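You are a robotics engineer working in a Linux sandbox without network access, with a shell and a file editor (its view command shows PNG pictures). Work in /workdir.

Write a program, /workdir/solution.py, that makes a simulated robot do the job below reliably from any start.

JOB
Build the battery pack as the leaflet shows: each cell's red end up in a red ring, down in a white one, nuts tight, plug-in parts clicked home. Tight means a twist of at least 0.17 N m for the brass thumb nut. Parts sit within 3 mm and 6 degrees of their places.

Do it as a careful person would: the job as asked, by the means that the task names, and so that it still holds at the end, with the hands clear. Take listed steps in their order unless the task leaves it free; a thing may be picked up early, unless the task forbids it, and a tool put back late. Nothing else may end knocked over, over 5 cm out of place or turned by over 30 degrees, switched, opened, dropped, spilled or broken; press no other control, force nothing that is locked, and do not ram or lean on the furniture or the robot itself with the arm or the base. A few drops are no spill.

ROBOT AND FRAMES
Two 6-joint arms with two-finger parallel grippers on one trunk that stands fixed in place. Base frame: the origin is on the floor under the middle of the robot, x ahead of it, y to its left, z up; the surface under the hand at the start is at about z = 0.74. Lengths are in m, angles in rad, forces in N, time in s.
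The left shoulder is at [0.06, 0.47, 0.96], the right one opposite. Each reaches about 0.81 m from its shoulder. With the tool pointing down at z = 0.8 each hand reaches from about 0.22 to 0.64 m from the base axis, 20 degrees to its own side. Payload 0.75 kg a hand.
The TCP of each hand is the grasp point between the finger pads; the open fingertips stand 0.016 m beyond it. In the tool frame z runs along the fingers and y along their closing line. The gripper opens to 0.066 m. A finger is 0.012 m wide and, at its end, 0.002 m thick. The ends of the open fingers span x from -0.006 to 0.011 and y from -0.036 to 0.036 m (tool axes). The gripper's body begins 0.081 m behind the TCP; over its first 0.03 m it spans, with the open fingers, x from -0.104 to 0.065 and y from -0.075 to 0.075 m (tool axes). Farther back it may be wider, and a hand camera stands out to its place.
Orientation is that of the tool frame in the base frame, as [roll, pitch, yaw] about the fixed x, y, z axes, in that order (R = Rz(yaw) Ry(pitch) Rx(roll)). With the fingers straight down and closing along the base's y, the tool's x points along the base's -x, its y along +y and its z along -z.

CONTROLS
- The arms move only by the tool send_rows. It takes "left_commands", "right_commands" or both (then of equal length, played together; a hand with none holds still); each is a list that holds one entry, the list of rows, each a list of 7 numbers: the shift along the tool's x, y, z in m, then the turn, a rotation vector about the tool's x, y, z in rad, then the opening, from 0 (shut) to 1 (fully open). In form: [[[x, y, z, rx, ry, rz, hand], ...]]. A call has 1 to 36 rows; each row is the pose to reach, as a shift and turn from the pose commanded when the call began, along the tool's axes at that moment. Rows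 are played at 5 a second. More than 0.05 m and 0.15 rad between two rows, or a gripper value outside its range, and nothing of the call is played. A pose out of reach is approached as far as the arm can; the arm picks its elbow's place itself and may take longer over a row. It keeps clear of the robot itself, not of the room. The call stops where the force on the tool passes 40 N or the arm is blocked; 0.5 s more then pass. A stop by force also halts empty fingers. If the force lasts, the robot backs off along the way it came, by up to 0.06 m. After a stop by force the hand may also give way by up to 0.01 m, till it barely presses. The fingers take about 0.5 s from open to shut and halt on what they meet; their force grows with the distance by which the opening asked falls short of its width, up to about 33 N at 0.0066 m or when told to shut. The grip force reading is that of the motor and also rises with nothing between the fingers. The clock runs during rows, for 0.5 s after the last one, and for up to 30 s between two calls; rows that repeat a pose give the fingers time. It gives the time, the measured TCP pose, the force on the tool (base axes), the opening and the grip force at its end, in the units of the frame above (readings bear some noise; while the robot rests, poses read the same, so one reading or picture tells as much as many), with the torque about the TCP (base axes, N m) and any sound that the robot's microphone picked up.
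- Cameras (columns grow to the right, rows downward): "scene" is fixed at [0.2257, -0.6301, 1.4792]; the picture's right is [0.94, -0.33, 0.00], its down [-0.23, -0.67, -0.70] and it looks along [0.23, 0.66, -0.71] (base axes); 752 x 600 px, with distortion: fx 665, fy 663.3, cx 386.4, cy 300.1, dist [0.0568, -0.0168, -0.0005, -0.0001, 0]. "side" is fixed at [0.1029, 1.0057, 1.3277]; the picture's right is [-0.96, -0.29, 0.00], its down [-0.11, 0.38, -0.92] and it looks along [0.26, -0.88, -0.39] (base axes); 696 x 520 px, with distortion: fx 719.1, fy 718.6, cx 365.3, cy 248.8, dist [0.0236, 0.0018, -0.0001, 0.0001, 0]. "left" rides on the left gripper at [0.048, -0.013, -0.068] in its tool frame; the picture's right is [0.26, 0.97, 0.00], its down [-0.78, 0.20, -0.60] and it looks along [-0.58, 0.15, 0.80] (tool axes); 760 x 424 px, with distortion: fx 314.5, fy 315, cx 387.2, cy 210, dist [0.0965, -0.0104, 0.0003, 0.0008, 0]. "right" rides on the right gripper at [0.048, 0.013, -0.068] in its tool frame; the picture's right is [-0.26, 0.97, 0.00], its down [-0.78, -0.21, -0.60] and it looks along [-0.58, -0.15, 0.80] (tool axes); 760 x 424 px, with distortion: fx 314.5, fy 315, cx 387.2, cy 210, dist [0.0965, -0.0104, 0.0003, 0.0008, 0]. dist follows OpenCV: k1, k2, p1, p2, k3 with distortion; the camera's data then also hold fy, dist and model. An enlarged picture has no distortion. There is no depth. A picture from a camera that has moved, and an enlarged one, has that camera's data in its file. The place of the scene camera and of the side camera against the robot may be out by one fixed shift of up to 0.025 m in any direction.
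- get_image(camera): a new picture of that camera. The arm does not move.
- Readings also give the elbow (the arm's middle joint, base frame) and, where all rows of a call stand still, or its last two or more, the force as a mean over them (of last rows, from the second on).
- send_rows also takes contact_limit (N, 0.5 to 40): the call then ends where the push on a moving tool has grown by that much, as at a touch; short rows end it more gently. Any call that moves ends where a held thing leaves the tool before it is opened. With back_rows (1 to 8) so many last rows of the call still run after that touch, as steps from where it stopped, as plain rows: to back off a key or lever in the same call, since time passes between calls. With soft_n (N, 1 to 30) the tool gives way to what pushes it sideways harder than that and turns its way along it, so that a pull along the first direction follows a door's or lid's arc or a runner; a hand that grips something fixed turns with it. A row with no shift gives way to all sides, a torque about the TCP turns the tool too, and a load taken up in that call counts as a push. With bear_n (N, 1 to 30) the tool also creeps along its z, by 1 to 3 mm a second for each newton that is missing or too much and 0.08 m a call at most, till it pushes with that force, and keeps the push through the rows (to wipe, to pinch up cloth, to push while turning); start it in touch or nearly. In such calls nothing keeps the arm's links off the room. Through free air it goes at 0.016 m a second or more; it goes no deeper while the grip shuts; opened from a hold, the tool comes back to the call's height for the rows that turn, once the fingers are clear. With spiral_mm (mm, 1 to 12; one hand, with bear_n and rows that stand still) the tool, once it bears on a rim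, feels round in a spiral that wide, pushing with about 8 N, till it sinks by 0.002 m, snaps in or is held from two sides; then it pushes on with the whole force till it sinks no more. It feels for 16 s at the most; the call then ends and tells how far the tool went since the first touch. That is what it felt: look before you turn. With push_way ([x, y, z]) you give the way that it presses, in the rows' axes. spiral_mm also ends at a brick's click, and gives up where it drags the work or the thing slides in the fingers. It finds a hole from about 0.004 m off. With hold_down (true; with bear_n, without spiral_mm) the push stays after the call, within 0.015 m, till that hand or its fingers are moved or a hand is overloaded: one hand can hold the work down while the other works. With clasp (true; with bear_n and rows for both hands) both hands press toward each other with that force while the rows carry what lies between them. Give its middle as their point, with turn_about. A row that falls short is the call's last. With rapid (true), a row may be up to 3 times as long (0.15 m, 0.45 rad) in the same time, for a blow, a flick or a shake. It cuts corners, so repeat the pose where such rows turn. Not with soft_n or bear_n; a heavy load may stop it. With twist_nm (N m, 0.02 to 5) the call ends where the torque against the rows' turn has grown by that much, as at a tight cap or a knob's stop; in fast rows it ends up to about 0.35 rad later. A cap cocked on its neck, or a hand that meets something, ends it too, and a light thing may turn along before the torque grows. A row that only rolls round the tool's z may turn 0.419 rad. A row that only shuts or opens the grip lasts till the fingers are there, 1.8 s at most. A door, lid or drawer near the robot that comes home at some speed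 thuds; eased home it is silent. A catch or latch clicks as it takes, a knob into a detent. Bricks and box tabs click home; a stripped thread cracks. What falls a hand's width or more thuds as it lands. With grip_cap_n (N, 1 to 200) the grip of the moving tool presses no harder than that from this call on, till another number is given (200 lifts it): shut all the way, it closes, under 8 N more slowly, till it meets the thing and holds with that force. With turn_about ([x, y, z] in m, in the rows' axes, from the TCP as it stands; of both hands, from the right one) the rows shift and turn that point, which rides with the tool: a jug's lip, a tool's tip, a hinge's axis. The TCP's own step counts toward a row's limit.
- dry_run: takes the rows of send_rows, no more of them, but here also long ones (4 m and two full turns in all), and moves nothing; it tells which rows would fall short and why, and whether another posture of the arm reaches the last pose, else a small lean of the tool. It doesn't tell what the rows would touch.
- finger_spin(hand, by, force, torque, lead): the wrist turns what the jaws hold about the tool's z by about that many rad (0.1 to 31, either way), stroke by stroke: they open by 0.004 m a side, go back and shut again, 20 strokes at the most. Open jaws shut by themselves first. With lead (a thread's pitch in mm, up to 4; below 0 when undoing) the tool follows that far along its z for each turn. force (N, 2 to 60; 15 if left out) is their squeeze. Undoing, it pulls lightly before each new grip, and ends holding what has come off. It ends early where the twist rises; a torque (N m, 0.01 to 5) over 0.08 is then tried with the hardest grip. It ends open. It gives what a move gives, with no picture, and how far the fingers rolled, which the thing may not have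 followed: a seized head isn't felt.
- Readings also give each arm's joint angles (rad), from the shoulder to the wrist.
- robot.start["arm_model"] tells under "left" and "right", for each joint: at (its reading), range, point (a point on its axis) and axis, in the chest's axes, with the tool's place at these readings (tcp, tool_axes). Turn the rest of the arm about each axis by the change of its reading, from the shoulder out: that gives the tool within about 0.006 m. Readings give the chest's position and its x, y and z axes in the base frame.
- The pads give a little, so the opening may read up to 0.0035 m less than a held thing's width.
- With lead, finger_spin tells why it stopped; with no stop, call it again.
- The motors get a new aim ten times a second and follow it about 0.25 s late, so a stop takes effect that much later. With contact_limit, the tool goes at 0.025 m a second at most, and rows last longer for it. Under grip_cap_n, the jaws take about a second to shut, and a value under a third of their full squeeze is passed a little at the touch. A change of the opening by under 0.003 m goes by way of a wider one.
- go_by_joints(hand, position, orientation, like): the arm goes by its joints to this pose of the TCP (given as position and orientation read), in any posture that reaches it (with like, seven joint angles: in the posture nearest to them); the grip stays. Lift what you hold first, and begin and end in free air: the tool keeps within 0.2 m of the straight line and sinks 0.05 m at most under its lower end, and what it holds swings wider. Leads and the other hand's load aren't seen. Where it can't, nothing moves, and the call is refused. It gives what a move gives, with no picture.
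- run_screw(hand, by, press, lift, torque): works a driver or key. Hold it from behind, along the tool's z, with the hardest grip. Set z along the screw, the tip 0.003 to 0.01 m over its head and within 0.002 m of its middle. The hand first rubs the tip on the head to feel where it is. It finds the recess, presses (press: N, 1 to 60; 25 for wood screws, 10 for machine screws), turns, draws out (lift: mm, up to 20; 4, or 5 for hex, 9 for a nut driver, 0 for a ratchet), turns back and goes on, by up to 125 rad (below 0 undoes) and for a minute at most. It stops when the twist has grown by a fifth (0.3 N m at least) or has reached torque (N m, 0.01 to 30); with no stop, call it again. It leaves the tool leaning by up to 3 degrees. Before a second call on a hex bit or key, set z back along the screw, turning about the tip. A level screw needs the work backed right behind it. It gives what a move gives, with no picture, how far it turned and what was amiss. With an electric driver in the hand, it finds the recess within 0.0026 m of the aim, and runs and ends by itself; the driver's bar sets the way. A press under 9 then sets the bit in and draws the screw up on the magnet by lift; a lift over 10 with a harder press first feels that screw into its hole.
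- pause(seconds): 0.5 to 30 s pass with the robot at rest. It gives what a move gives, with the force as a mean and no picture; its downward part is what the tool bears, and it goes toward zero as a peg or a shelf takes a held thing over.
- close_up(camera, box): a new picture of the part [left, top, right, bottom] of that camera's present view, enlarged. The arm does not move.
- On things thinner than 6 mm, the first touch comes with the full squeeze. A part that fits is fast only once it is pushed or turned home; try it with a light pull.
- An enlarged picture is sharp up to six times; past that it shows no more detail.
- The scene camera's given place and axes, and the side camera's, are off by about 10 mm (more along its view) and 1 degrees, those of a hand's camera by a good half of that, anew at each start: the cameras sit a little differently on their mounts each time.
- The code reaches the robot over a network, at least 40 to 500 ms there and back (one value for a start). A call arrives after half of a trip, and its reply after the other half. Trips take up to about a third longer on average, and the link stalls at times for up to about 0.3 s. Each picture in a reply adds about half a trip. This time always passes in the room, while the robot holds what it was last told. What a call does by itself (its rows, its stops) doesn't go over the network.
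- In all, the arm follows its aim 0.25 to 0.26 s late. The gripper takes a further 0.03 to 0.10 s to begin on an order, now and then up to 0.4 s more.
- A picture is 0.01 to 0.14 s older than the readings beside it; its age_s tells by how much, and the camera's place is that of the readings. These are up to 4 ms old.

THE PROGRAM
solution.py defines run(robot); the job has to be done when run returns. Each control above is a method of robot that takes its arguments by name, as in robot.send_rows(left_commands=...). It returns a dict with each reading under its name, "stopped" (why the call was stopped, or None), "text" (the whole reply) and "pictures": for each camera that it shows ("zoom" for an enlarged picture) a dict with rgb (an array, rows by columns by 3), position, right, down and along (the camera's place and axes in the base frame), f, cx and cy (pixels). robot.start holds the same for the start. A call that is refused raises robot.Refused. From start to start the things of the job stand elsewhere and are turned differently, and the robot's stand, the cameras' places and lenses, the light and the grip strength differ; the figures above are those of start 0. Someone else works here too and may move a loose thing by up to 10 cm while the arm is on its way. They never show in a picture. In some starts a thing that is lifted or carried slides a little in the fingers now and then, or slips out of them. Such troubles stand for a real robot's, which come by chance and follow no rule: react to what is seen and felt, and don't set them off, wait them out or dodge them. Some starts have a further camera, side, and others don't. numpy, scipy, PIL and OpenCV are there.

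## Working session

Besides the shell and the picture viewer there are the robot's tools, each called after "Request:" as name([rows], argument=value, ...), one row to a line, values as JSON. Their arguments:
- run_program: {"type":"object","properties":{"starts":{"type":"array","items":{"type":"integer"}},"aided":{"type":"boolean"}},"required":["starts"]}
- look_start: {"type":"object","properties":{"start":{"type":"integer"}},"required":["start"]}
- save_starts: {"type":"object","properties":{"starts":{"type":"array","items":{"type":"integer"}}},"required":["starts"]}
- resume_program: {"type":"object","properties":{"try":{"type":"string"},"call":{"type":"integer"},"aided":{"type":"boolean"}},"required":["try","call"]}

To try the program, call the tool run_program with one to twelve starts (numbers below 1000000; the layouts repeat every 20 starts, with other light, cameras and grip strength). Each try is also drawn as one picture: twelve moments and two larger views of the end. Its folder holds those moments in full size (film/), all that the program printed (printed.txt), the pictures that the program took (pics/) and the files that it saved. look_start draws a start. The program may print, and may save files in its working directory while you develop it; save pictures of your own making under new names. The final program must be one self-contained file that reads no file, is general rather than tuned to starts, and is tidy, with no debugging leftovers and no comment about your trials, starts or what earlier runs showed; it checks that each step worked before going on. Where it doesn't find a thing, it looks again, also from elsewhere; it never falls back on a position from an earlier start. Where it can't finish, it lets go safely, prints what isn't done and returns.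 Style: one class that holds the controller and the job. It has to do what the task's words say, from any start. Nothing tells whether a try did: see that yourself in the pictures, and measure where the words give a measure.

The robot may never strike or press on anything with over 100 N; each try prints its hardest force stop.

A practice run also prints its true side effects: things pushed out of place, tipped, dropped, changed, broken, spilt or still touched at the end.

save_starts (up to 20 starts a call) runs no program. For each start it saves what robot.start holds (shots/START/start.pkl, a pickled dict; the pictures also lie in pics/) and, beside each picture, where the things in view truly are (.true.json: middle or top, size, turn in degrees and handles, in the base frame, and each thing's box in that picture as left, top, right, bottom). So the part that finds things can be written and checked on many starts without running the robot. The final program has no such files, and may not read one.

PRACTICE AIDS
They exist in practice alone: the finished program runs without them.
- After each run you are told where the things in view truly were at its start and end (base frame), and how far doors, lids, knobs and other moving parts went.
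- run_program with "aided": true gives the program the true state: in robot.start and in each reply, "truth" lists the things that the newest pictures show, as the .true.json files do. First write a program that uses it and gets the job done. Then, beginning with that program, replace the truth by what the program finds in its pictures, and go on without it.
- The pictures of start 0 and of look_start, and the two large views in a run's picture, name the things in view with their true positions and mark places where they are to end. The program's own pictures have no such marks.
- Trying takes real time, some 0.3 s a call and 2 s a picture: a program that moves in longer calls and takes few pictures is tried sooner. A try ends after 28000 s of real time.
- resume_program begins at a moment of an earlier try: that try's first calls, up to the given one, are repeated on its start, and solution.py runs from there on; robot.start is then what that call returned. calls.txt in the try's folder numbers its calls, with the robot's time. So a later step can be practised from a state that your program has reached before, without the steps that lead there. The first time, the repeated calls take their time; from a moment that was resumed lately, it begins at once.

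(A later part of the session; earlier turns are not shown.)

```bash
cd /workdir; ls; wc -l src/*; cat solution.py; cat tools/devrun.py; cat src/p1_geom.py src/p2_models.py
```

```text
old
pics
runs
shots
solution.py
src
start0
tools
v
   88 src/p1_geom.py
  169 src/p2_models.py
  257 src/p3_vision.py
   98 src/p4_arm.py
  163 src/p5_find.py
  397 src/p6_control.py
  291 src/p7_work.py
   82 src/p8_fasten.py
 1545 total
exec(open('/workdir/tools/devrun.py').read())
def show(d,arm,part):
    "let the left camera see the held part from the side"
    c=np.array([.42,-.1,d.level+.2]); first=True
    for yaw,tilt in ((90,35),(45,35),(0,20),(130,40),(90,55)):
        goal=pointing(c,yaw*DEG,tilt*DEG); d.note('show',yaw,tilt,d.ease_at(arm,goal))
        if d.ease_at(arm,goal)<.1: continue
        d.travel(arm,goal,alone=first)
        if first: d.travel(d.left,d.vantage(d.left,c,-96*DEG,76*DEG,.21),alone=False); first=False
        d.look(d.left,corners(part),15*MM)
    d.park(d.left)
def body(d):
    seat=d.seats[14]; arm=d.fetch(seat); d.checkpoint('board'); d.check_grip(arm,d.look(arm,corners(arm.held))); show(d,arm,arm.held)
    d.insert(arm,seat); d.leave(arm,seat); d.checkpoint('seat14')
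    for k in (15,16): d.fill(d.seats[k]); d.checkpoint('seat%d'%k)
def run(robot): dev(robot,body,'/workdir/runs/018_start4/cp_*.pkl')
# development harness: logs calls, saves views and checkpoints
import pickle,json,glob,sys,time,os,traceback,shutil
os.makedirs('src',exist_ok=True)
for f in sorted(glob.glob('/workdir/src/p[0-9]*.py')): shutil.copy(f,'src/')
SRC=''.join(open(f).read()+'\n' for f in sorted(glob.glob('src/p[0-9]*.py')))
open('all.py','w').write(SRC)
exec(compile(SRC,'all.py','exec'))
np.set_printoptions(precision=1,suppress=True,linewidth=200)
cv2.setNumThreads(1)
U6=np.r_[[MM]*3,[DEG]*3]
def kind_of(b): return getattr(b,'kind',None) or [k for k in STANDS if len(STANDS[k].corners)==len(b.model.corners) and np.allclose(STANDS[k].corners,b.model.corners)][0]+' stand'
FITS=[]; align0=align
def align(view,bodies,others,pivot,spread,doubt=None):
    r=align0(view,bodies,others,pivot,spread,doubt)
    pack=lambda bs:[(kind_of(b),b.pose,getattr(b,'paints',None) or ['white']*8) for b in bs]
    FITS.append(dict(view=view.name,pose=view.pose,bodies=pack(bodies),others=pack(others),pivot=pivot,spread=spread,doubt=doubt,result=vars(r).copy(),why=sys._getframe(2).f_code.co_name))
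    return r
shifted0=shifted
def shifted(bodies,change): return [Record(**{**vars(b),'pose':change@b.pose}) for b in bodies]
class Dev(PackBuilder):
    def __init__(s,robot,resume=None):
        s.seen=set(); s.n=0; s.t=0; s.nv=0; s.logf=open('log.txt','w'); s.trace=[]; s.t0=time.time()
        if resume is None: super().__init__(robot)
        else:
            now=robot.start.get('time') or robot.pause(seconds=.5)['time']
            f=sorted(glob.glob(resume),key=lambda g:abs(pickle.load(open(g,'rb'))['t']-now))
            s.__dict__.update(pickle.load(open(f[0],'rb'))); s.robot=robot; s.reply=robot.start; s.take_readings(robot.start)
            for p in s.parts: p.model=MODELS[p.kind]
            s.holder.model=holder_model(s.holder.paints)
            for st,(k,sp) in zip(s.seats[8:],SEATS): st.kind=k; st.local=frame(MM*np.array(sp))
            for st in s.seats: st.height=getattr(st,'height',0)
            s.note('resumed',f[0])
    def note(s,*a):
        print('%d t%.0f'%(s.n,s.t),*[round(float(x),2) if isinstance(x,(float,np.floating)) else x for x in a],file=s.logf,flush=True)
    def call(s,control,**k):
        r=super().call(control,**k); s.n+=1; s.t=r.get('time',s.t); s.reply=r if 'left_force' in r else getattr(s,'reply',None)
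        x=[l for l in r['text'].split('\n') if l.strip() and not l.startswith(('left_','right_','chest','time')) and 'joints allow' not in l]
        if control not in('get_image','close_up') and (r.get('stopped') or tuple(x) not in s.seen or 'ound' in r['text']): s.note('REPLY',control,r.get('stopped'),'|',x); s.seen.add(tuple(x))
        if 'truth' in r: s.truth=r['truth']
        return r
    def drive(s,arm,path,free=True,**k):
        a0=arm.angles; sag=arm.sag.copy(); fr=arm.ways.copy()
        r=super().drive(arm,path,free,**k)
        s.trace.append(dict(n=s.n,side=arm.side,start=a0,path=np.array(path),end=arm.angles,sent=arm.sent,sag=sag,fr=fr,free=free,miss=offset(arm.pose,hand_pose(arm.chain,arm.errors,path[-1])),F=r[arm.side+'_force'],M=r[arm.side+'_ft_torque']))
        return r
    def look(s,arm,points=None,margin=10*MM):
        v=super().look(arm,points,margin); bodies=(); v.name='v%04d'%s.n
        pickle.dump(dict(png=cv2.imencode('.jpg',v.rgb[:,:,::-1],[1,97])[1],usable=cv2.imencode('.png',v.usable)[1],focal=v.focal,centre=v.centre,pose=v.pose,side=arm.side,hand=arm.pose,width=arm.width,mat=arm.mat,level=s.level,angles=arm.angles,
            bodies=[(getattr(b,'kind',None) or [k for k in STANDS if len(STANDS[k].corners)==len(b.model.corners) and np.allclose(STANDS[k].corners,b.model.corners)][0]+' stand',b.pose,any(b is c for c in bodies),getattr(b,'paints',None)) for b in s.bodies()]),open(v.name+'.pkl','wb'))
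        return v
    def checkpoint(s,name):
        d={k:v for k,v in s.__dict__.items() if k not in('robot','logf','trace','reply','t0')}
        pickle.dump(d,open('cp_%s.pkl'%name,'wb')); s.note('CHECKPOINT',name,'time',s.t,'real %.0f cpu %.0f'%(time.time()-s.t0,time.process_time()))
    def finish(s):
        pickle.dump(s.trace,open('trace.pkl','wb')); pickle.dump(FITS,open('fits.pkl','wb')); s.checkpoint('end')
def dev(robot,body,resume=None):
    d=Dev(robot,resume)
    try: body(d)
    except Exception:
        d.note(traceback.format_exc()); print(traceback.format_exc().splitlines()[-1])
    d.finish()
from types import SimpleNamespace as Record

import cv2
import numpy as np
from scipy.optimize import least_squares
from scipy.spatial.transform import Rotation

MM = 0.001
DEG = np.pi / 180
EX, EY, EZ = np.eye(3)


# ---------------------------------------------------------------------------- rigid motions

def turn(vector):
    return cv2.Rodrigues(np.array(vector, float))[0]


def turn_vector(matrix):
    return Rotation.from_matrix(matrix[:3, :3]).as_rotvec()


def squared(axes):
    """The rotation nearest to three rounded axes."""
    left, _, right = np.linalg.svd(np.array(axes, float).T)
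    return left @ right


def frame(position=(0, 0, 0), axes=None):
    pose = np.eye(4)
    pose[:3, 3] = position
    if axes is not None:
        pose[:3, :3] = axes
    return pose


def upright(position, yaw):
    return frame(position, turn(yaw * EZ))


def raised(pose, height):
    return frame(height * EZ) @ pose


def inverse(pose):
    return frame(-pose[:3, :3].T @ pose[:3, 3], pose[:3, :3].T)


def place(pose, points):
    return np.asarray(points, float) @ pose[:3, :3].T + pose[:3, 3]


def length(vector):
    return np.linalg.norm(vector, axis=-1)


def unit(vector):
    return vector / np.maximum(length(vector), 1e-12)[..., None]


def bearing(vector):
    return np.arctan2(vector[1], vector[0])


def wrapped(angle):
    return (angle + np.pi) % (2 * np.pi) - np.pi


def motion(step, pivot):
    """The motion that turns by step[3:] about the pivot and shifts by step[:3]."""
    axes = turn(step[3:])
    return frame(pivot - axes @ pivot + step[:3], axes)


def steps(change, pivot):
    """The six numbers from which motion() makes this change."""
    return np.r_[place(change, pivot) - pivot, turn_vector(change)]


def offset(start, end):
    """The shift and the turn, in base axes, that lead from one pose to another."""
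    return steps(end @ inverse(start), start[:3, 3])


def leeway(shifts, turns, axes=np.eye(3)):
    """The covariance of a motion with these deviations (mm, degrees) along and about the axes."""
    scaled = np.kron(np.eye(2), axes) * np.r_[np.ones(3) * shifts * MM, np.ones(3) * turns * DEG]
    return scaled @ scaled.T
# ---------------------------------------------------------------------------- the parts

COLOURS = {
    "mat": (132, 106, 74), "black": (36, 36, 38), "red": (185, 55, 52), "white": (190, 190, 186),
    "alloy": (165, 165, 170), "steel": (140, 138, 135), "yellow": (195, 160, 40), "teal": (55, 165, 170),
    "blue": (45, 80, 155), "sky": (50, 130, 205), "brass": (200, 155, 50), "copper": (200, 112, 58),
    "green": (50, 150, 65), "board": (160, 38, 36), "grey": (88, 90, 96),
}
OPPONENT = np.array([[1 / 3, 1 / 3, 1 / 3], [1.2, -1.2, 0], [0.5, 0.5, -1]], np.float32)
PAINTS = list(COLOURS)
PAINT_COLOURS = np.array([np.multiply(COLOURS[name], shade) for name in PAINTS for shade in (1, 0.68)]) @ OPPONENT.T


def disc(diameter, x=0, y=0):
    return tuple(MM * np.array([x, y, diameter / 2, diameter / 2, diameter / 2]))


def oblong(long_side, short_side, x=0, y=0, corner=0):
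    return tuple(MM * np.array([x, y, long_side / 2, short_side / 2, corner]))


def rim(shape, spacing):
    """Points along a shape's rim, with its direction at each."""
    x, y, half_x, half_y, corner = shape
    if corner >= max(half_x, half_y):
        angle = np.linspace(0, 2 * np.pi, int(max(12, 2 * np.pi * corner / spacing)), endpoint=False)
        out = np.c_[np.cos(angle), np.sin(angle)]
        return out * corner + (x, y), out[:, ::-1] * (-1, 1)
    points, ways = [], []
    for way, half, aside in (((1, 0), half_x, half_y), ((0, 1), half_y, half_x)):
        number = int(max(2, 2 * (half - corner) / spacing))
        along = ((np.arange(number) + 0.5) / number * 2 - 1) * (half - corner - 0.3 * MM)
        for side in (1, -1):
            points.append(np.outer(along, way) + side * aside * np.array(way[::-1]) + (x, y))
            ways.append(np.tile(way, (number, 1)))
    return np.concatenate(points), np.concatenate(ways)


def solid(paint, shape, bottom, top, holes=(), edges="top bottom walls holes"):
    """An upright prism; edges names those of its edges that are looked for in pictures."""
    return Record(paint=paint, shape=shape, bottom=bottom * MM, top=top * MM, holes=list(holes), edges=edges)


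def mark(paint, shape, height, holes=()):
    return solid(paint, shape, height - 0.05, height + 0.05, holes, "top holes")


def model(spacing, *solids):
    """A part made of prisms, with points on its edges every so many millimetres."""
    points, ways, outer = [np.zeros((0, 3))], [np.zeros((0, 3))], []
    for piece in solids:
        rims = [(piece.shape, getattr(piece, face)) for face in ("top", "bottom") if face in piece.edges]
        rims += [(hole, piece.top) for hole in piece.holes if "holes" in piece.edges]
        for shape, height in rims:
            flat, way = rim(shape, spacing * MM)
            points.append(np.c_[flat, np.full(len(flat), height)])
            ways.append(np.c_[way, np.zeros(len(way))])
        number = int(max(2, (piece.top - piece.bottom) / (spacing * MM))) * ("walls" in piece.edges)
        piece.levels = piece.bottom + (np.arange(number) + 0.5) / max(number, 1) * (piece.top - piece.bottom)
        outer += [(x, y, z) for x, y in rim(piece.shape, 8 * MM)[0] for z in (piece.bottom, piece.top)]
    return Record(solids=solids, points=np.concatenate(points), ways=np.concatenate(ways),
                  corners=np.array(outer), radius=length(outer).max() + 4 * MM)


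POCKETS = [(x, y) for x in (-43, -17, 17, 43) for y in (-17, 17)]
STUDS = (-72, 72)
RING_LEVEL = 32


def holder_model(ring_paints):
    return model(
        2.5, solid("alloy", oblong(171.2, 95.3), 0, 9.3, edges="top bottom"),
        solid("black", oblong(117.7, 65.5, corner=4), 9.3, RING_LEVEL, [disc(19, *pocket) for pocket in POCKETS],
              "top bottom walls"),
        solid("yellow", oblong(22, 11.8, -62, -40, 1), 9.3, 18.1),
        *(mark(paint, disc(25, *pocket), RING_LEVEL, [disc(21, *pocket)]) for paint, pocket in zip(ring_paints, POCKETS)),
        *(solid("steel", disc(12, x), 9.3, 61.5, edges="top walls") for x in STUDS),
        *(solid("steel", disc(5.9, x), 61.5, 105, edges="walls") for x in STUDS))


MODELS = {
    "cell": model(1.5, solid("teal", disc(18.25), -31.5, 31.5),
                  solid("red", disc(15), 31.5, 32.3, edges="top"), solid("steel", disc(6.8), 32.3, 32.8, edges="top"),
                  solid("steel", disc(12.7), -32.2, -31.5, edges="bottom")),
    "grid": model(2.5, solid("white", oblong(164, 59, corner=5), 0.15, 7.85,
                             [disc(19.1, *pocket) for pocket in POCKETS] + [disc(7, x) for x in STUDS]),
                  *(solid("white", disc(5, x), 7.85, 21, edges="top walls") for x, _ in POCKETS[::2])),
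    "plate": model(1.5, solid("copper", oblong(44, 52, corner=4), 0, 2.8, [disc(6.1, x) for x in (-13, 13)]),
                   solid("black", oblong(10.4, 41.3), 2.8, 14.7)),
    "cover": model(2, solid("blue", oblong(164, 59, corner=5), 0.15, 7.85,
                            [disc(6.9, x) for x in STUDS] + [disc(5.2, -0.6, -14.1)]),
                   mark("white", oblong(40.2, 9.1, -33.9, -18), 7.9),
                   solid("black", oblong(37.2, 9.1, 33.3, 8), 7.85, 17),
                   solid("black", oblong(20.6, 7.1, -36, 8), 7.85, 17)),
    "nut": model(1.5, solid("brass", disc(24.4), 4.4, 12, edges="bottom walls"), solid("brass", disc(12), 0, 4.4, edges=""),
                 solid("brass", disc(22.6), 12, 13, [disc(6.55)], "top holes")),
    "board": model(1.2, solid("board", oblong(45, 30), -1.6, 0), solid("alloy", oblong(30, 9.8, 0, 8), 0, 8),
                   solid("black", oblong(11, 5, -7, -8), 0, 1.5, edges="top"),
                   solid("black", oblong(5.5, 4.5, 11, -8), 0, 1.5, edges="top")),
    "fuse": model(1, solid("sky", oblong(18.2, 5), 6.7, 18.6), solid("steel", oblong(14.5, 1), 0, 6.7, edges="")),
    "probe": model(1.2, solid("green", disc(12.8), 26, 43.5), solid("steel", disc(4), 0, 26, edges="walls")),
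}

# How high above the mat a part's frame lies in the supply, and what it rests on there (in its own frame).
REST = {"cell": 9.3, "grid": 10, "plate": 0, "cover": 10, "nut": 0, "board": 13.5, "fuse": 4, "probe": 2}
RAILS = model(3, *(solid("mat", oblong(6, 70, x), -10, 0) for x in (-60, 60)))
STANDS = {"grid": RAILS, "cover": RAILS,
          "board": model(3, solid("grey", oblong(40, 14), -13.5, -5)),
          "fuse": model(3, solid("grey", oblong(25.4, 11.9), -4, 5.9)),
          "probe": model(3, solid("grey", oblong(17.6, 17.6), -2, 24.7))}


def holds(width, places, bearings):
    """Ways to grip a part: the width between the pads, their middle (mm) and the hand's bearing, in the part's frame."""
    return [(width * MM, MM * np.array(middle), yaw * DEG) for middle in places for yaw in bearings]


ALL_ROUND = range(0, 360, 15)
LYING = frame(axes=turn(np.pi / 2 * EY))
HOLDS = {
    "cell": holds(18.25, [(0, 0, 0)], (0, 180)),
    "grid": holds(59, [(0, 0, 4.5)], (0, 180)),
    "cover": holds(59, [(0, 0, 4.5)], (0, 180)),
    "plate": holds(10.4, [(0, y, 11.5) for y in (0, 11, -11)], (90, 270)) + holds(41.3, [(0, 0, 11)], (0, 180)),
    "nut": holds(24, [(0, 0, 9.5)], ALL_ROUND),
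    "board": holds(30, [(0, 8, 7)], (90, 270)) + holds(9.8, [(0, 8, 7)], (0, 180)),
    "fuse": holds(18.2, [(0, 0, 15)], (90, 270)) + holds(5, [(0, 0, 15)], (0, 180)),
    "probe": holds(12.8, [(0, 0, 36)], ALL_ROUND),
}


def fitting(base, turns, entry, points):
    """How a part goes in: what carries it, the turns (degrees) that leave it the same, how high above its seat it
    first meets anything, and the points of it (mm) that have to line up."""
    return Record(base=base, turns=np.array(turns) * DEG, entry=entry * MM, points=MM * np.array(points, float))


FITTINGS = {
    "cell": fitting("holder", ALL_ROUND, 21.5, [(0, 0, -32)]),
    "grid": fitting("holder", (0, 180), 43, [(x, 0, 0) for x in STUDS]),
    "plate": fitting("grid", (0, 180), 9, [(x, 0, 0) for x in (-13, 13)]),
    "cover": fitting("holder", (0,), 15, [(x, 0, 0) for x in STUDS]),
    "nut": fitting("holder", ALL_ROUND, 7, [(0, 0, 0)]),
    "board": fitting("cover", (0,), 6, [(x, 0, -11) for x in (-15, 15)]),
    "fuse": fitting("cover", (0, 180), 7, [(x, 0, 0) for x in (-5, 5)]),
    "probe": fitting("cover", ALL_ROUND, 26, [(0, 0, 0)]),
}
# The seats that follow the cells', in the leaflet's order, each in the frame of what carries it (mm).
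SEATS = [("grid", (0, 0, 62)), ("plate", (-30, 0, 13)), ("plate", (30, 0, 13)), ("cover", (0, 0, 90)),
         ("nut", (STUDS[0], 0, 98)), ("nut", (STUDS[1], 0, 98)),
         ("board", (33.3, 8, 22)), ("fuse", (-36, 8, 10.3)), ("probe", (-0.6, -14.1, -18))]


def corners(body):
    return place(body.pose, body.model.corners)


def clearance(points, bodies):
    """The least distance from the points to the bodies, below zero where they go in."""
    least = np.inf
    for body in bodies:
        local = place(inverse(body.pose), points[length(points - body.pose[:3, 3]) < body.model.radius + 0.05])
        for piece in body.model.solids if len(local) else ():
            x, y, half_x, half_y, corner = piece.shape
            out = np.abs(local[:, :2] - (x, y)) - (half_x - corner, half_y - corner)
            aside = length(np.maximum(out, 0)) + np.minimum(out.max(1), 0) - corner
            out = np.c_[aside, np.maximum(piece.bottom - local[:, 2], local[:, 2] - piece.top)]
            least = min(least, (length(np.maximum(out, 0)) + np.minimum(out.max(1), 0)).min())
    return least
```

```bash
cd /workdir; cat src/p3_vision.py src/p4_arm.py
```

```text
# ---------------------------------------------------------------------------- pictures

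def make_view(picture):
    """A picture without distortion, with its camera's pose and lens."""
    rgb = np.ascontiguousarray(picture["rgb"])
    focal = np.array([picture["f"], picture.get("fy", picture["f"])], float)
    centre = np.array([picture["cx"], picture["cy"]], float) - 0.5
    usable = np.full(rgb.shape[:2], 255, np.uint8)
    if picture.get("dist") is not None:
        lens = np.array([[focal[0], 0, centre[0]], [0, focal[1], centre[1]], [0, 0, 1]])
        maps = cv2.initUndistortRectifyMap(lens, np.array(picture["dist"], float), None, lens,
                                           rgb.shape[1::-1], cv2.CV_32FC1)
        rgb = cv2.remap(rgb, *maps, cv2.INTER_CUBIC, borderMode=cv2.BORDER_REPLICATE)
        usable = cv2.remap(usable, *maps, cv2.INTER_NEAREST)
    colour = cv2.GaussianBlur(rgb.astype(np.float32) @ OPPONENT.T, (0, 0), 0.8)
    return Record(rgb=rgb, colour=colour, usable=usable, focal=focal, centre=centre,
                  pose=frame(picture["position"], squared([picture["right"], picture["down"], picture["along"]])))


def project(view, points):
    local = place(inverse(view.pose), points)
    return local[..., :2] / np.maximum(local[..., 2:], 1e-4) * view.focal + view.centre


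def rays(view, pixels):
    """Directions through the pixels, of unit depth."""
    flat = (np.asarray(pixels, float) - view.centre) / view.focal
    return np.concatenate([flat, np.ones_like(flat[..., :1])], axis=-1) @ view.pose[:3, :3].T


def on_level(view, pixels, height):
    way = rays(view, pixels)
    return view.pose[:3, 3] + way * ((height - view.pose[2, 3]) / way[..., 2:])


def in_sight(view, pixels, margin=2):
    rows, columns = view.usable.shape
    x, y = np.round(np.clip(pixels, -1e4, 1e4)).astype(int).T
    inside = (x >= margin) & (y >= margin) & (x < columns - margin) & (y < rows - margin)
    return inside & (view.usable[y.clip(0, rows - 1), x.clip(0, columns - 1)] > 0)


def sample(image, pixels):
    """Bilinear samples of an image at pixels of shape (rows, columns, 2)."""
    pixels = np.asarray(pixels, np.float32)
    return cv2.remap(image, pixels[..., 0], pixels[..., 1], cv2.INTER_LINEAR, borderMode=cv2.BORDER_REPLICATE)


# ---------------------------------------------------------------------------- what a camera should see

def crossing(shape, origin, ways):
    """Where rays enter and leave the upright prism over a shape."""
    x, y, half_x, half_y, corner = shape
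    start, flat = origin[:2] - (x, y), ways[:, :2]
    if corner >= max(half_x, half_y):
        square, along = np.maximum((flat * flat).sum(1), 1e-18), flat @ start
        root = along * along - square * (start @ start - corner * corner)
        span = np.sqrt(np.maximum(root, 0))
        return np.where(root > 0, (-along - span) / square, np.inf), (-along + span) / square
    flat = np.where(np.abs(flat) < 1e-12, 1e-12, flat)
    low, high = (-start - (half_x, half_y)) / flat, (-start + (half_x, half_y)) / flat
    return np.minimum(low, high).max(1), np.maximum(low, high).min(1)


def cast(view, pixels, bodies):
    """Depth and paint of the nearest surface behind each pixel; the paint is odd for an upright wall."""
    world_ways = rays(view, pixels)
    depth, paint = np.full(len(pixels), np.inf), np.full(len(pixels), 2 * PAINTS.index("mat"))
    for body in bodies:
        origin = place(inverse(body.pose), view.pose[:3, 3])
        ways = world_ways @ body.pose[:3, :3]
        near = np.flatnonzero(length(np.cross(unit(ways), origin)) < body.model.radius)
        if not len(near):
            continue
        ways = ways[near]
        rise = np.where(np.abs(ways[:, 2]) < 1e-12, 1e-12, ways[:, 2])
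        for piece in body.model.solids:
            low, high = (piece.bottom - origin[2]) / rise, (piece.top - origin[2]) / rise
            face, floor = np.minimum(low, high), np.maximum(low, high)
            enter, leave = crossing(piece.shape, origin, ways)
            enter, leave = np.maximum(enter, face), np.minimum(leave, floor)
            for hole in piece.holes:
                into, out = crossing(hole, origin, ways)
                enter = np.where((into <= enter) & (enter < out), out, enter)
            hit = (enter < leave) & (enter > 0) & (enter < depth[near])
            depth[near[hit]] = enter[hit]
            paint[near[hit]] = 2 * PAINTS.index(piece.paint) + (enter > face + 1e-9)[hit] * (abs(body.pose[2, 2]) > 0.7)
    return depth, paint


def contours(model, eye):
    """Points and directions of a model's rims and of its outline as seen from the eye."""
    points, ways = [model.points], [model.ways]
    for piece in model.solids:
        if not len(piece.levels):
            continue
        x, y, half_x, half_y, corner = piece.shape
        hubs = np.array([(1, 1), (1, -1), (-1, 1), (-1, -1)]) * (half_x - corner, half_y - corner) + (x, y)
        middle = np.array([x, y]) - eye[:2]
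        reach = length(hubs - eye[:2])
        spread = np.arcsin(np.minimum(corner / np.maximum(reach, 1e-9), 1))
        heading = np.angle(((hubs - eye[:2]) @ (1, 1j)) * np.conj(middle @ (1, 1j)))
        for side in (1, -1):
            k = np.argmax(side * heading + spread)
            spot = eye[:2] @ (1, 1j) + reach[k] * np.cos(spread[k]) * np.exp(
                1j * (np.angle(middle @ (1, 1j)) + heading[k] + side * spread[k]))
            points.append(np.c_[np.tile([spot.real, spot.imag], (len(piece.levels), 1)), piece.levels])
            ways.append(np.tile(EZ, (len(piece.levels), 1)))
    return np.concatenate(points), np.concatenate(ways)


def expected_edges(view, bodies, others):
    """The edges of the bodies that the view should show, with the change of colour across each."""
    points, ways = [], []
    for body in bodies:
        own_points, own_ways = contours(body.model, place(inverse(body.pose), view.pose[:3, 3]))
        points.append(place(body.pose, own_points))
        ways.append(own_ways @ body.pose[:3, :3].T)
    points, ways = np.concatenate(points), np.concatenate(ways)
    pixels, depth = project(view, points), (points - view.pose[:3, 3]) @ view.pose[:3, 2]
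    index = np.flatnonzero(in_sight(view, pixels) & (depth > 0.02))
    points, pixels, depth = points[index], pixels[index], depth[index]
    normals = unit(project(view, points + 1e-4 * ways[index]) - pixels)[:, ::-1] * (1, -1)
    offsets = np.array([-1.6, -0.25, 0.25, 1.6])
    probes = (pixels + offsets[:, None, None] * normals).reshape(-1, 2)
    hits, paints = (a.reshape(4, -1) for a in cast(view, probes, list(bodies) + list(others)))
    change = PAINT_COLOURS[paints[3]] - PAINT_COLOURS[paints[0]]
    keep = ((paints[0] == paints[1]) & (paints[2] == paints[3]) & (length(change) > 20)
            & (hits[1:3].max(0) > depth - 1.5 * MM) & (hits[1:3].min(0) > depth - 4 * MM))
    outward = np.isinf(hits[3]) * 1 - np.isinf(hits[0])
    inner = PAINT_COLOURS[np.where(outward > 0, paints[0], paints[3])]
    return chosen(Record(points=points, pixels=pixels, normals=normals, change=change, outward=outward, inner=inner,
                         index=index), keep)


def chosen(edges, keep):
    return Record(**{key: values[keep] for key, values in vars(edges).items()})


def unlikeness(colours, paints):
    """How far colours are from paints that may be lit more or less."""
    shade = ((colours * paints).sum(-1) / (paints * paints).sum(-1)).clip(0.35, 1.7)
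    return length(colours - shade[..., None] * paints) / (shade * length(paints) + 25)


def find_edges(view, edges, reach):
    """How far along its normal each expected edge lies in the picture, and how plain it is.

    An edge counts if the colour changes as expected or, on an outline, from the part's paint to any other."""
    offsets = np.arange(-reach - 3.5, reach + 3.6, 0.5)
    line = edges.pixels[:, None] + offsets[:, None] * edges.normals[:, None]
    aside = edges.normals[:, None, ::-1] * (1, -1)
    profile = sum(sample(view.colour, line + k * aside) for k in (-1.2, 0, 1.2)) / 3
    slope = profile[:, 7:-3] - profile[:, 3:-7]
    offsets, size, steepness = offsets[5:-5], length(edges.change), length(slope)
    along = np.einsum("nsc,nc->ns", slope, edges.change / size[:, None])
    unlike = unlikeness(profile, edges.inner[:, None])
    before, after = unlike[:, :-10], unlike[:, 10:]
    outline = (edges.outward[:, None] * (after - before) / 0.2).clip(0, 1) * (np.minimum(before, after) < 0.3)
    score = np.maximum(along - 0.5 * np.sqrt(np.maximum(steepness ** 2 - along ** 2, 0)), 0.8 * outline * steepness)
    peak = np.zeros(score.shape, bool)
    peak[:, 1:-1] = (steepness[:, 1:-1] >= steepness[:, :-2]) & (steepness[:, 1:-1] > steepness[:, 2:])
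    merit = np.minimum(score, 0.5 * size[:, None]) * np.exp(-0.5 * (offsets / reach) ** 2) * peak
    best, row = merit[:, 1:-1].argmax(1) + 1, np.arange(len(size))
    before, at, after = (steepness[row, best + k] for k in (-1, 0, 1))
    shift = offsets[best] + 0.25 * (before - after) / np.minimum(before - 2 * at + after, -1e-6)
    plain = np.clip((score[row, best] - 3 - 0.04 * size) / (5 + 0.08 * size), 0, 1) * peak[row, best]
    return np.where(plain > 0, shift, 0), plain * in_sight(view, edges.pixels + shift[:, None] * edges.normals)


def pixel_rates(view, points, normals, pivot):
    """How fast the points move along the normals in the picture for each number of a motion."""
    local = place(inverse(view.pose), points)
    scaled = normals * view.focal / local[:, 2:]
    rate = np.c_[scaled, -(scaled * local[:, :2]).sum(1) / local[:, 2]] @ view.pose[:3, :3].T
    return np.c_[rate, np.cross(points - pivot, rate)]


def shifted(bodies, change):
    return [Record(model=body.model, pose=change @ body.pose) for body in bodies]


def slope_field(view, shrink, reach, paint):
    """The slopes, across and down a shrunken picture, of its colour and of its unlikeness to a paint."""
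    small = cv2.resize(view.colour, None, fx=1 / shrink, fy=1 / shrink, interpolation=cv2.INTER_AREA)
    small = np.dstack([small, np.float32(unlikeness(small, paint).clip(0.15, 0.55))])
    slopes = np.dstack([cv2.Sobel(small, -1, 1, 0), cv2.Sobel(small, -1, 0, 1)]) / 4
    return np.pad(slopes, [(reach + 2, reach + 2)] * 2 + [(0, 0)])


def best_shift(edges, reach, slopes, shrink, paint):
    """The shift of the picture, up to reach pixels, that lays most expected edges on real ones."""
    size = length(edges.change)[:, None]
    ways = np.zeros((len(size), 4, 2))
    ways[:, :3, 0] = edges.change / size / (10 + 0.2 * size)
    ways[:, 3, 1] = 4 * edges.outward * (unlikeness(edges.inner, paint) < 0.05)
    weights = np.concatenate([ways * edges.normals[:, k, None, None] for k in (0, 1)], axis=1).astype(np.float32)
    origins = np.round((edges.pixels + 0.5) / shrink - 0.5).astype(int) + 1
    every, width = max(1, len(weights) // 250), 2 * reach + 1
    votes = np.zeros((width, width), np.float32)
    for (x, y), weight in zip(origins[::every], weights[::every]):
        both = slopes[y:y + width, x:x + width] @ weight
        votes += np.clip(np.maximum(both[..., 0], both[..., 1] - 0.1), -0.3, 1)
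    y, x = np.unravel_index(votes.argmax(), votes.shape)
    return np.array([x - reach, y - reach]) * shrink, votes.max() / (len(weights[::every]) + 10)


def search(view, bodies, others, pivot, doubt):
    """A rough motion that brings the bodies onto their picture; doubt is a distance and a rotation vector."""
    eye = view.pose[:3, 3]
    scale = view.focal[0] / max((pivot - eye) @ view.pose[:3, 2], 0.03)
    shrink = int(np.clip(round(0.9 * MM * scale), 2, 6))
    reach = int(np.clip(doubt[0] * scale / shrink, 3, 45))
    paint = OPPONENT @ COLOURS[bodies[0].model.solids[0].paint]
    slopes = slope_field(view, shrink, reach, paint)
    radius = max(length(body.pose[:3, 3] - pivot) + body.model.radius for body in bodies)
    turns = int(min(length(doubt[1]) * radius / (3 * MM) + 0.5, 4))
    depths = int(min(doubt[0] * radius / length(pivot - eye) / (3 * MM) + 0.5, 2))
    best, change = (-np.inf, None), np.eye(4)
    for share in np.arange(-turns, turns + 1) / (turns + 0.5):
        for depth in np.arange(-depths, depths + 1) * doubt[0] / (depths + 0.5):
            trial = motion(np.r_[depth * unit(pivot - eye), share * doubt[1]], pivot)
            edges = expected_edges(view, shifted(bodies, trial), others)
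            if len(edges.points) >= 12:
                shift, score = best_shift(edges, reach, slopes, shrink, paint)
                if score > best[0]:
                    middle = edges.pixels.mean(0)
                    before, after = unit(rays(view, [middle, middle + shift]))
                    way = (after - before) * length(edges.points.mean(0) - eye)
                    best, change = (score, None), frame(way) @ trial
    return change


def align(view, bodies, others, pivot, spread, doubt=None):
    """Fit the bodies, as one rigid group, to a picture.

    spread is the covariance of the motion (about the pivot) that is thought possible. The result holds
    the motion, its covariance, and the number and the share of the expected edges that were met."""
    change = np.eye(4) if doubt is None else search(view, bodies, others, pivot, doubt)
    belief = np.linalg.inv(spread)
    scale = view.focal[0] / max((pivot - view.pose[:3, 3]) @ view.pose[:3, 2], 0.03)
    wide = float(np.clip(2.5 * MM * scale, 4, 16))
    for reach in (wide, wide, 0.7 * wide, 0.7 * wide, 0.5 * wide, max(2.5, 0.3 * wide), max(2.5, 0.3 * wide)):
        edges = expected_edges(view, shifted(bodies, change), others)
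        if len(edges.points) < 12:
            return Record(change=np.eye(4), spread=spread, share=0.0, count=0)
        shift, plain = find_edges(view, edges, round(reach))
        centre = place(change, pivot)
        rates, so_far = pixel_rates(view, edges.points, edges.normals, centre), steps(change, pivot)
        trust, weights = 1 / (0.25 * (1 + plain.sum() / 25)), plain / (1 + (shift / reach) ** 2)
        for _ in range(6):
            information = trust * rates.T @ (rates * weights[:, None])
            step = np.linalg.solve(information + belief, trust * rates.T @ (weights * shift) - belief @ so_far)
            weights = plain / (1 + ((rates @ step - shift) / (0.3 * reach)) ** 2) ** 2
        change = motion(step, centre) @ change
    met = plain * (np.abs(rates @ step - shift) < max(1.0, 0.5 * MM * scale))
    return Record(change=change, spread=np.linalg.inv(information + belief), share=met.mean(), count=met.sum())
# ---------------------------------------------------------------------------- arms and hands
# An arm's six angles are the waist's bearing, the dips of shoulder and elbow, the forearm's roll, the
# wrist's dip and its roll. A hand's frame has the tool's axes and lies midway between the fingertips.

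FLANGE = np.array([[0, 0, 1], [0, 1, 0], [-1, 0, 0]], float)
TIPS = frame(MM * np.array([3, 0, 16]))
SPAN = 66 * MM
PAD = 5 * MM
ERROR_SIZES = np.r_[DEG * np.array([2, 2, 2, 3, 3, 5]), [8 * MM] * 3, [1.5 * DEG] * 3, [2 * MM] * 3, [0.6 * DEG] * 3]


def pointing(position, yaw, tilt):
    """A hand that points down, leans towards the bearing yaw and closes across that bearing."""
    return frame(position, turn(yaw * EZ) @ turn((np.pi - tilt) * EY))


def cell_hold(tilt):
    """The hand's pose, in the frame of a standing cell, that holds it by its upper end."""
    return pointing(23 * MM * EZ, 0, tilt) @ frame(PAD * EZ)


def make_chain(description, chest):
    """An arm's shoulder, link lengths and joint limits, from the robot's description of it."""
    at, limits, points, axes = (np.array(description[key], float)[[0, 1, 3, 4, 5, 6]]
                                for key in ("at", "range", "point", "axis"))
    tool = frame(description["tcp"], squared(description["tool_axes"]))
    chain = Record(shoulder=place(chest, points[1]), limits=None,
                   links=length(np.diff([points[1], points[2], points[4], tool[:3, 3]], axis=0)))
    angles = joint_angles(chain, chest @ tool)
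    signs = np.sign([axis @ turn_vector(forward(chain, angles + nudge) @ inverse(forward(chain, angles)))
                     for axis, nudge in zip(axes @ chest[:3, :3].T, 0.01 * np.eye(6))])
    chain.limits = np.sort(angles + signs * (limits.T - at), axis=0)
    return chain


def forward(chain, angles):
    upper = turn(angles[0] * EZ) @ turn(angles[1] * EY)
    fore = upper @ turn(angles[2] * EY)
    hand = fore @ turn(angles[3] * EX) @ turn(angles[4] * EY) @ turn(angles[5] * EX)
    return frame(chain.shoulder + chain.links @ [upper[:, 0], fore[:, 0], hand[:, 0]], hand @ FLANGE)


def joint_angles(chain, tool):
    """The angles, elbow up, that bring the tool to this pose or as near as the stretched arm gets."""
    upper, fore, hand = chain.links
    wrist = tool[:3, 3] - hand * tool[:3, 2] - chain.shoulder
    bend = np.arccos(np.clip((wrist @ wrist - upper ** 2 - fore ** 2) / (2 * upper * fore), -1, 1))
    dip = np.arctan2(-wrist[2], length(wrist[:2])) - np.arctan2(fore * np.sin(bend), upper + fore * np.cos(bend))
    rest = (turn(bearing(wrist) * EZ) @ turn((dip + bend) * EY)).T @ tool[:3, :3] @ FLANGE.T
    return np.array([bearing(wrist), dip, bend, np.arctan2(rest[1, 0], -rest[2, 0]),
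                     np.arccos(np.clip(rest[0, 0], -1, 1)), np.arctan2(rest[0, 1], rest[0, 2])])


def ease(chain, angles):
    """How far (rad) the angles keep from the joints' limits, a stretched elbow and a straight wrist."""
    return min((angles - chain.limits[0]).min(), (chain.limits[1] - angles).min(),
               angles[2] - 0.3, angles[4] - 0.35, 1.9 - abs(angles[3]))


def error_frames(chain, errors):
    """The displacements of an arm's foot and of its hand that are part of its eighteen errors."""
    return motion(errors[6:12], chain.shoulder), motion(errors[12:], np.zeros(3)) @ TIPS


def hand_pose(chain, errors, angles):
    foot, hand = error_frames(chain, errors)
    return foot @ forward(chain, angles + errors[:6]) @ hand


def hand_angles(chain, errors, pose):
    foot, hand = error_frames(chain, errors)
    return joint_angles(chain, inverse(foot) @ pose @ inverse(hand)) - errors[:6]


def box_points(low, high, spacing):
    """Points on the faces of a box."""
    grid = np.stack(np.meshgrid(*(np.linspace(a, b, 2 + int((b - a) / spacing)) for a, b in zip(low, high))), -1)
    grid = grid.reshape(-1, 3)
    return grid[((grid == low) | (grid == high)).any(1)]


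# One finger in mm, with y counted outwards from its pad.
FINGER = np.concatenate([box_points((-5 + 0.362 * z, -0.1 * z, z), (5 - 0.2 * z, 2.2 - 0.44 * z, z), 3 - 0.15 * z)
                         for z in (0, -2, -4, -7, -10, -14, -18, -23, -30, -38, -48, -60)])
KNUCKLE = np.array([(15.9 + 10.5 * np.cos(angle), y, -69.6 + 10.5 * np.sin(angle))
                    for angle in np.arange(12) * np.pi / 6 for y in (6, 29.5)])
FINGER_EDGES = (((4.96, 0.07, 0), (-4.96, 0.07, 0), (0, 0, -16), 6),
                ((-4.96, 0.07, 0), (-23.06, 5.1, -50), (0, 3, -16), 20),
                ((4.96, 2.2, 0), (10.96, 15.4, -30), (0, 0, -16), 14))
PALM = MM * np.r_[box_points((-107, -75, -127), (62, 75, -97), 20), box_points((25, -30, -97), (62, 30, -78), 15)]


def on_finger(points, side, width):
    return (MM * np.array(points, float) + width / 2 * EY) * (1, side, 1)


def hand_points(width):
    return np.concatenate([PALM] + [on_finger(points, side, width) for points in (FINGER, KNUCKLE) for side in (1, -1)])
```

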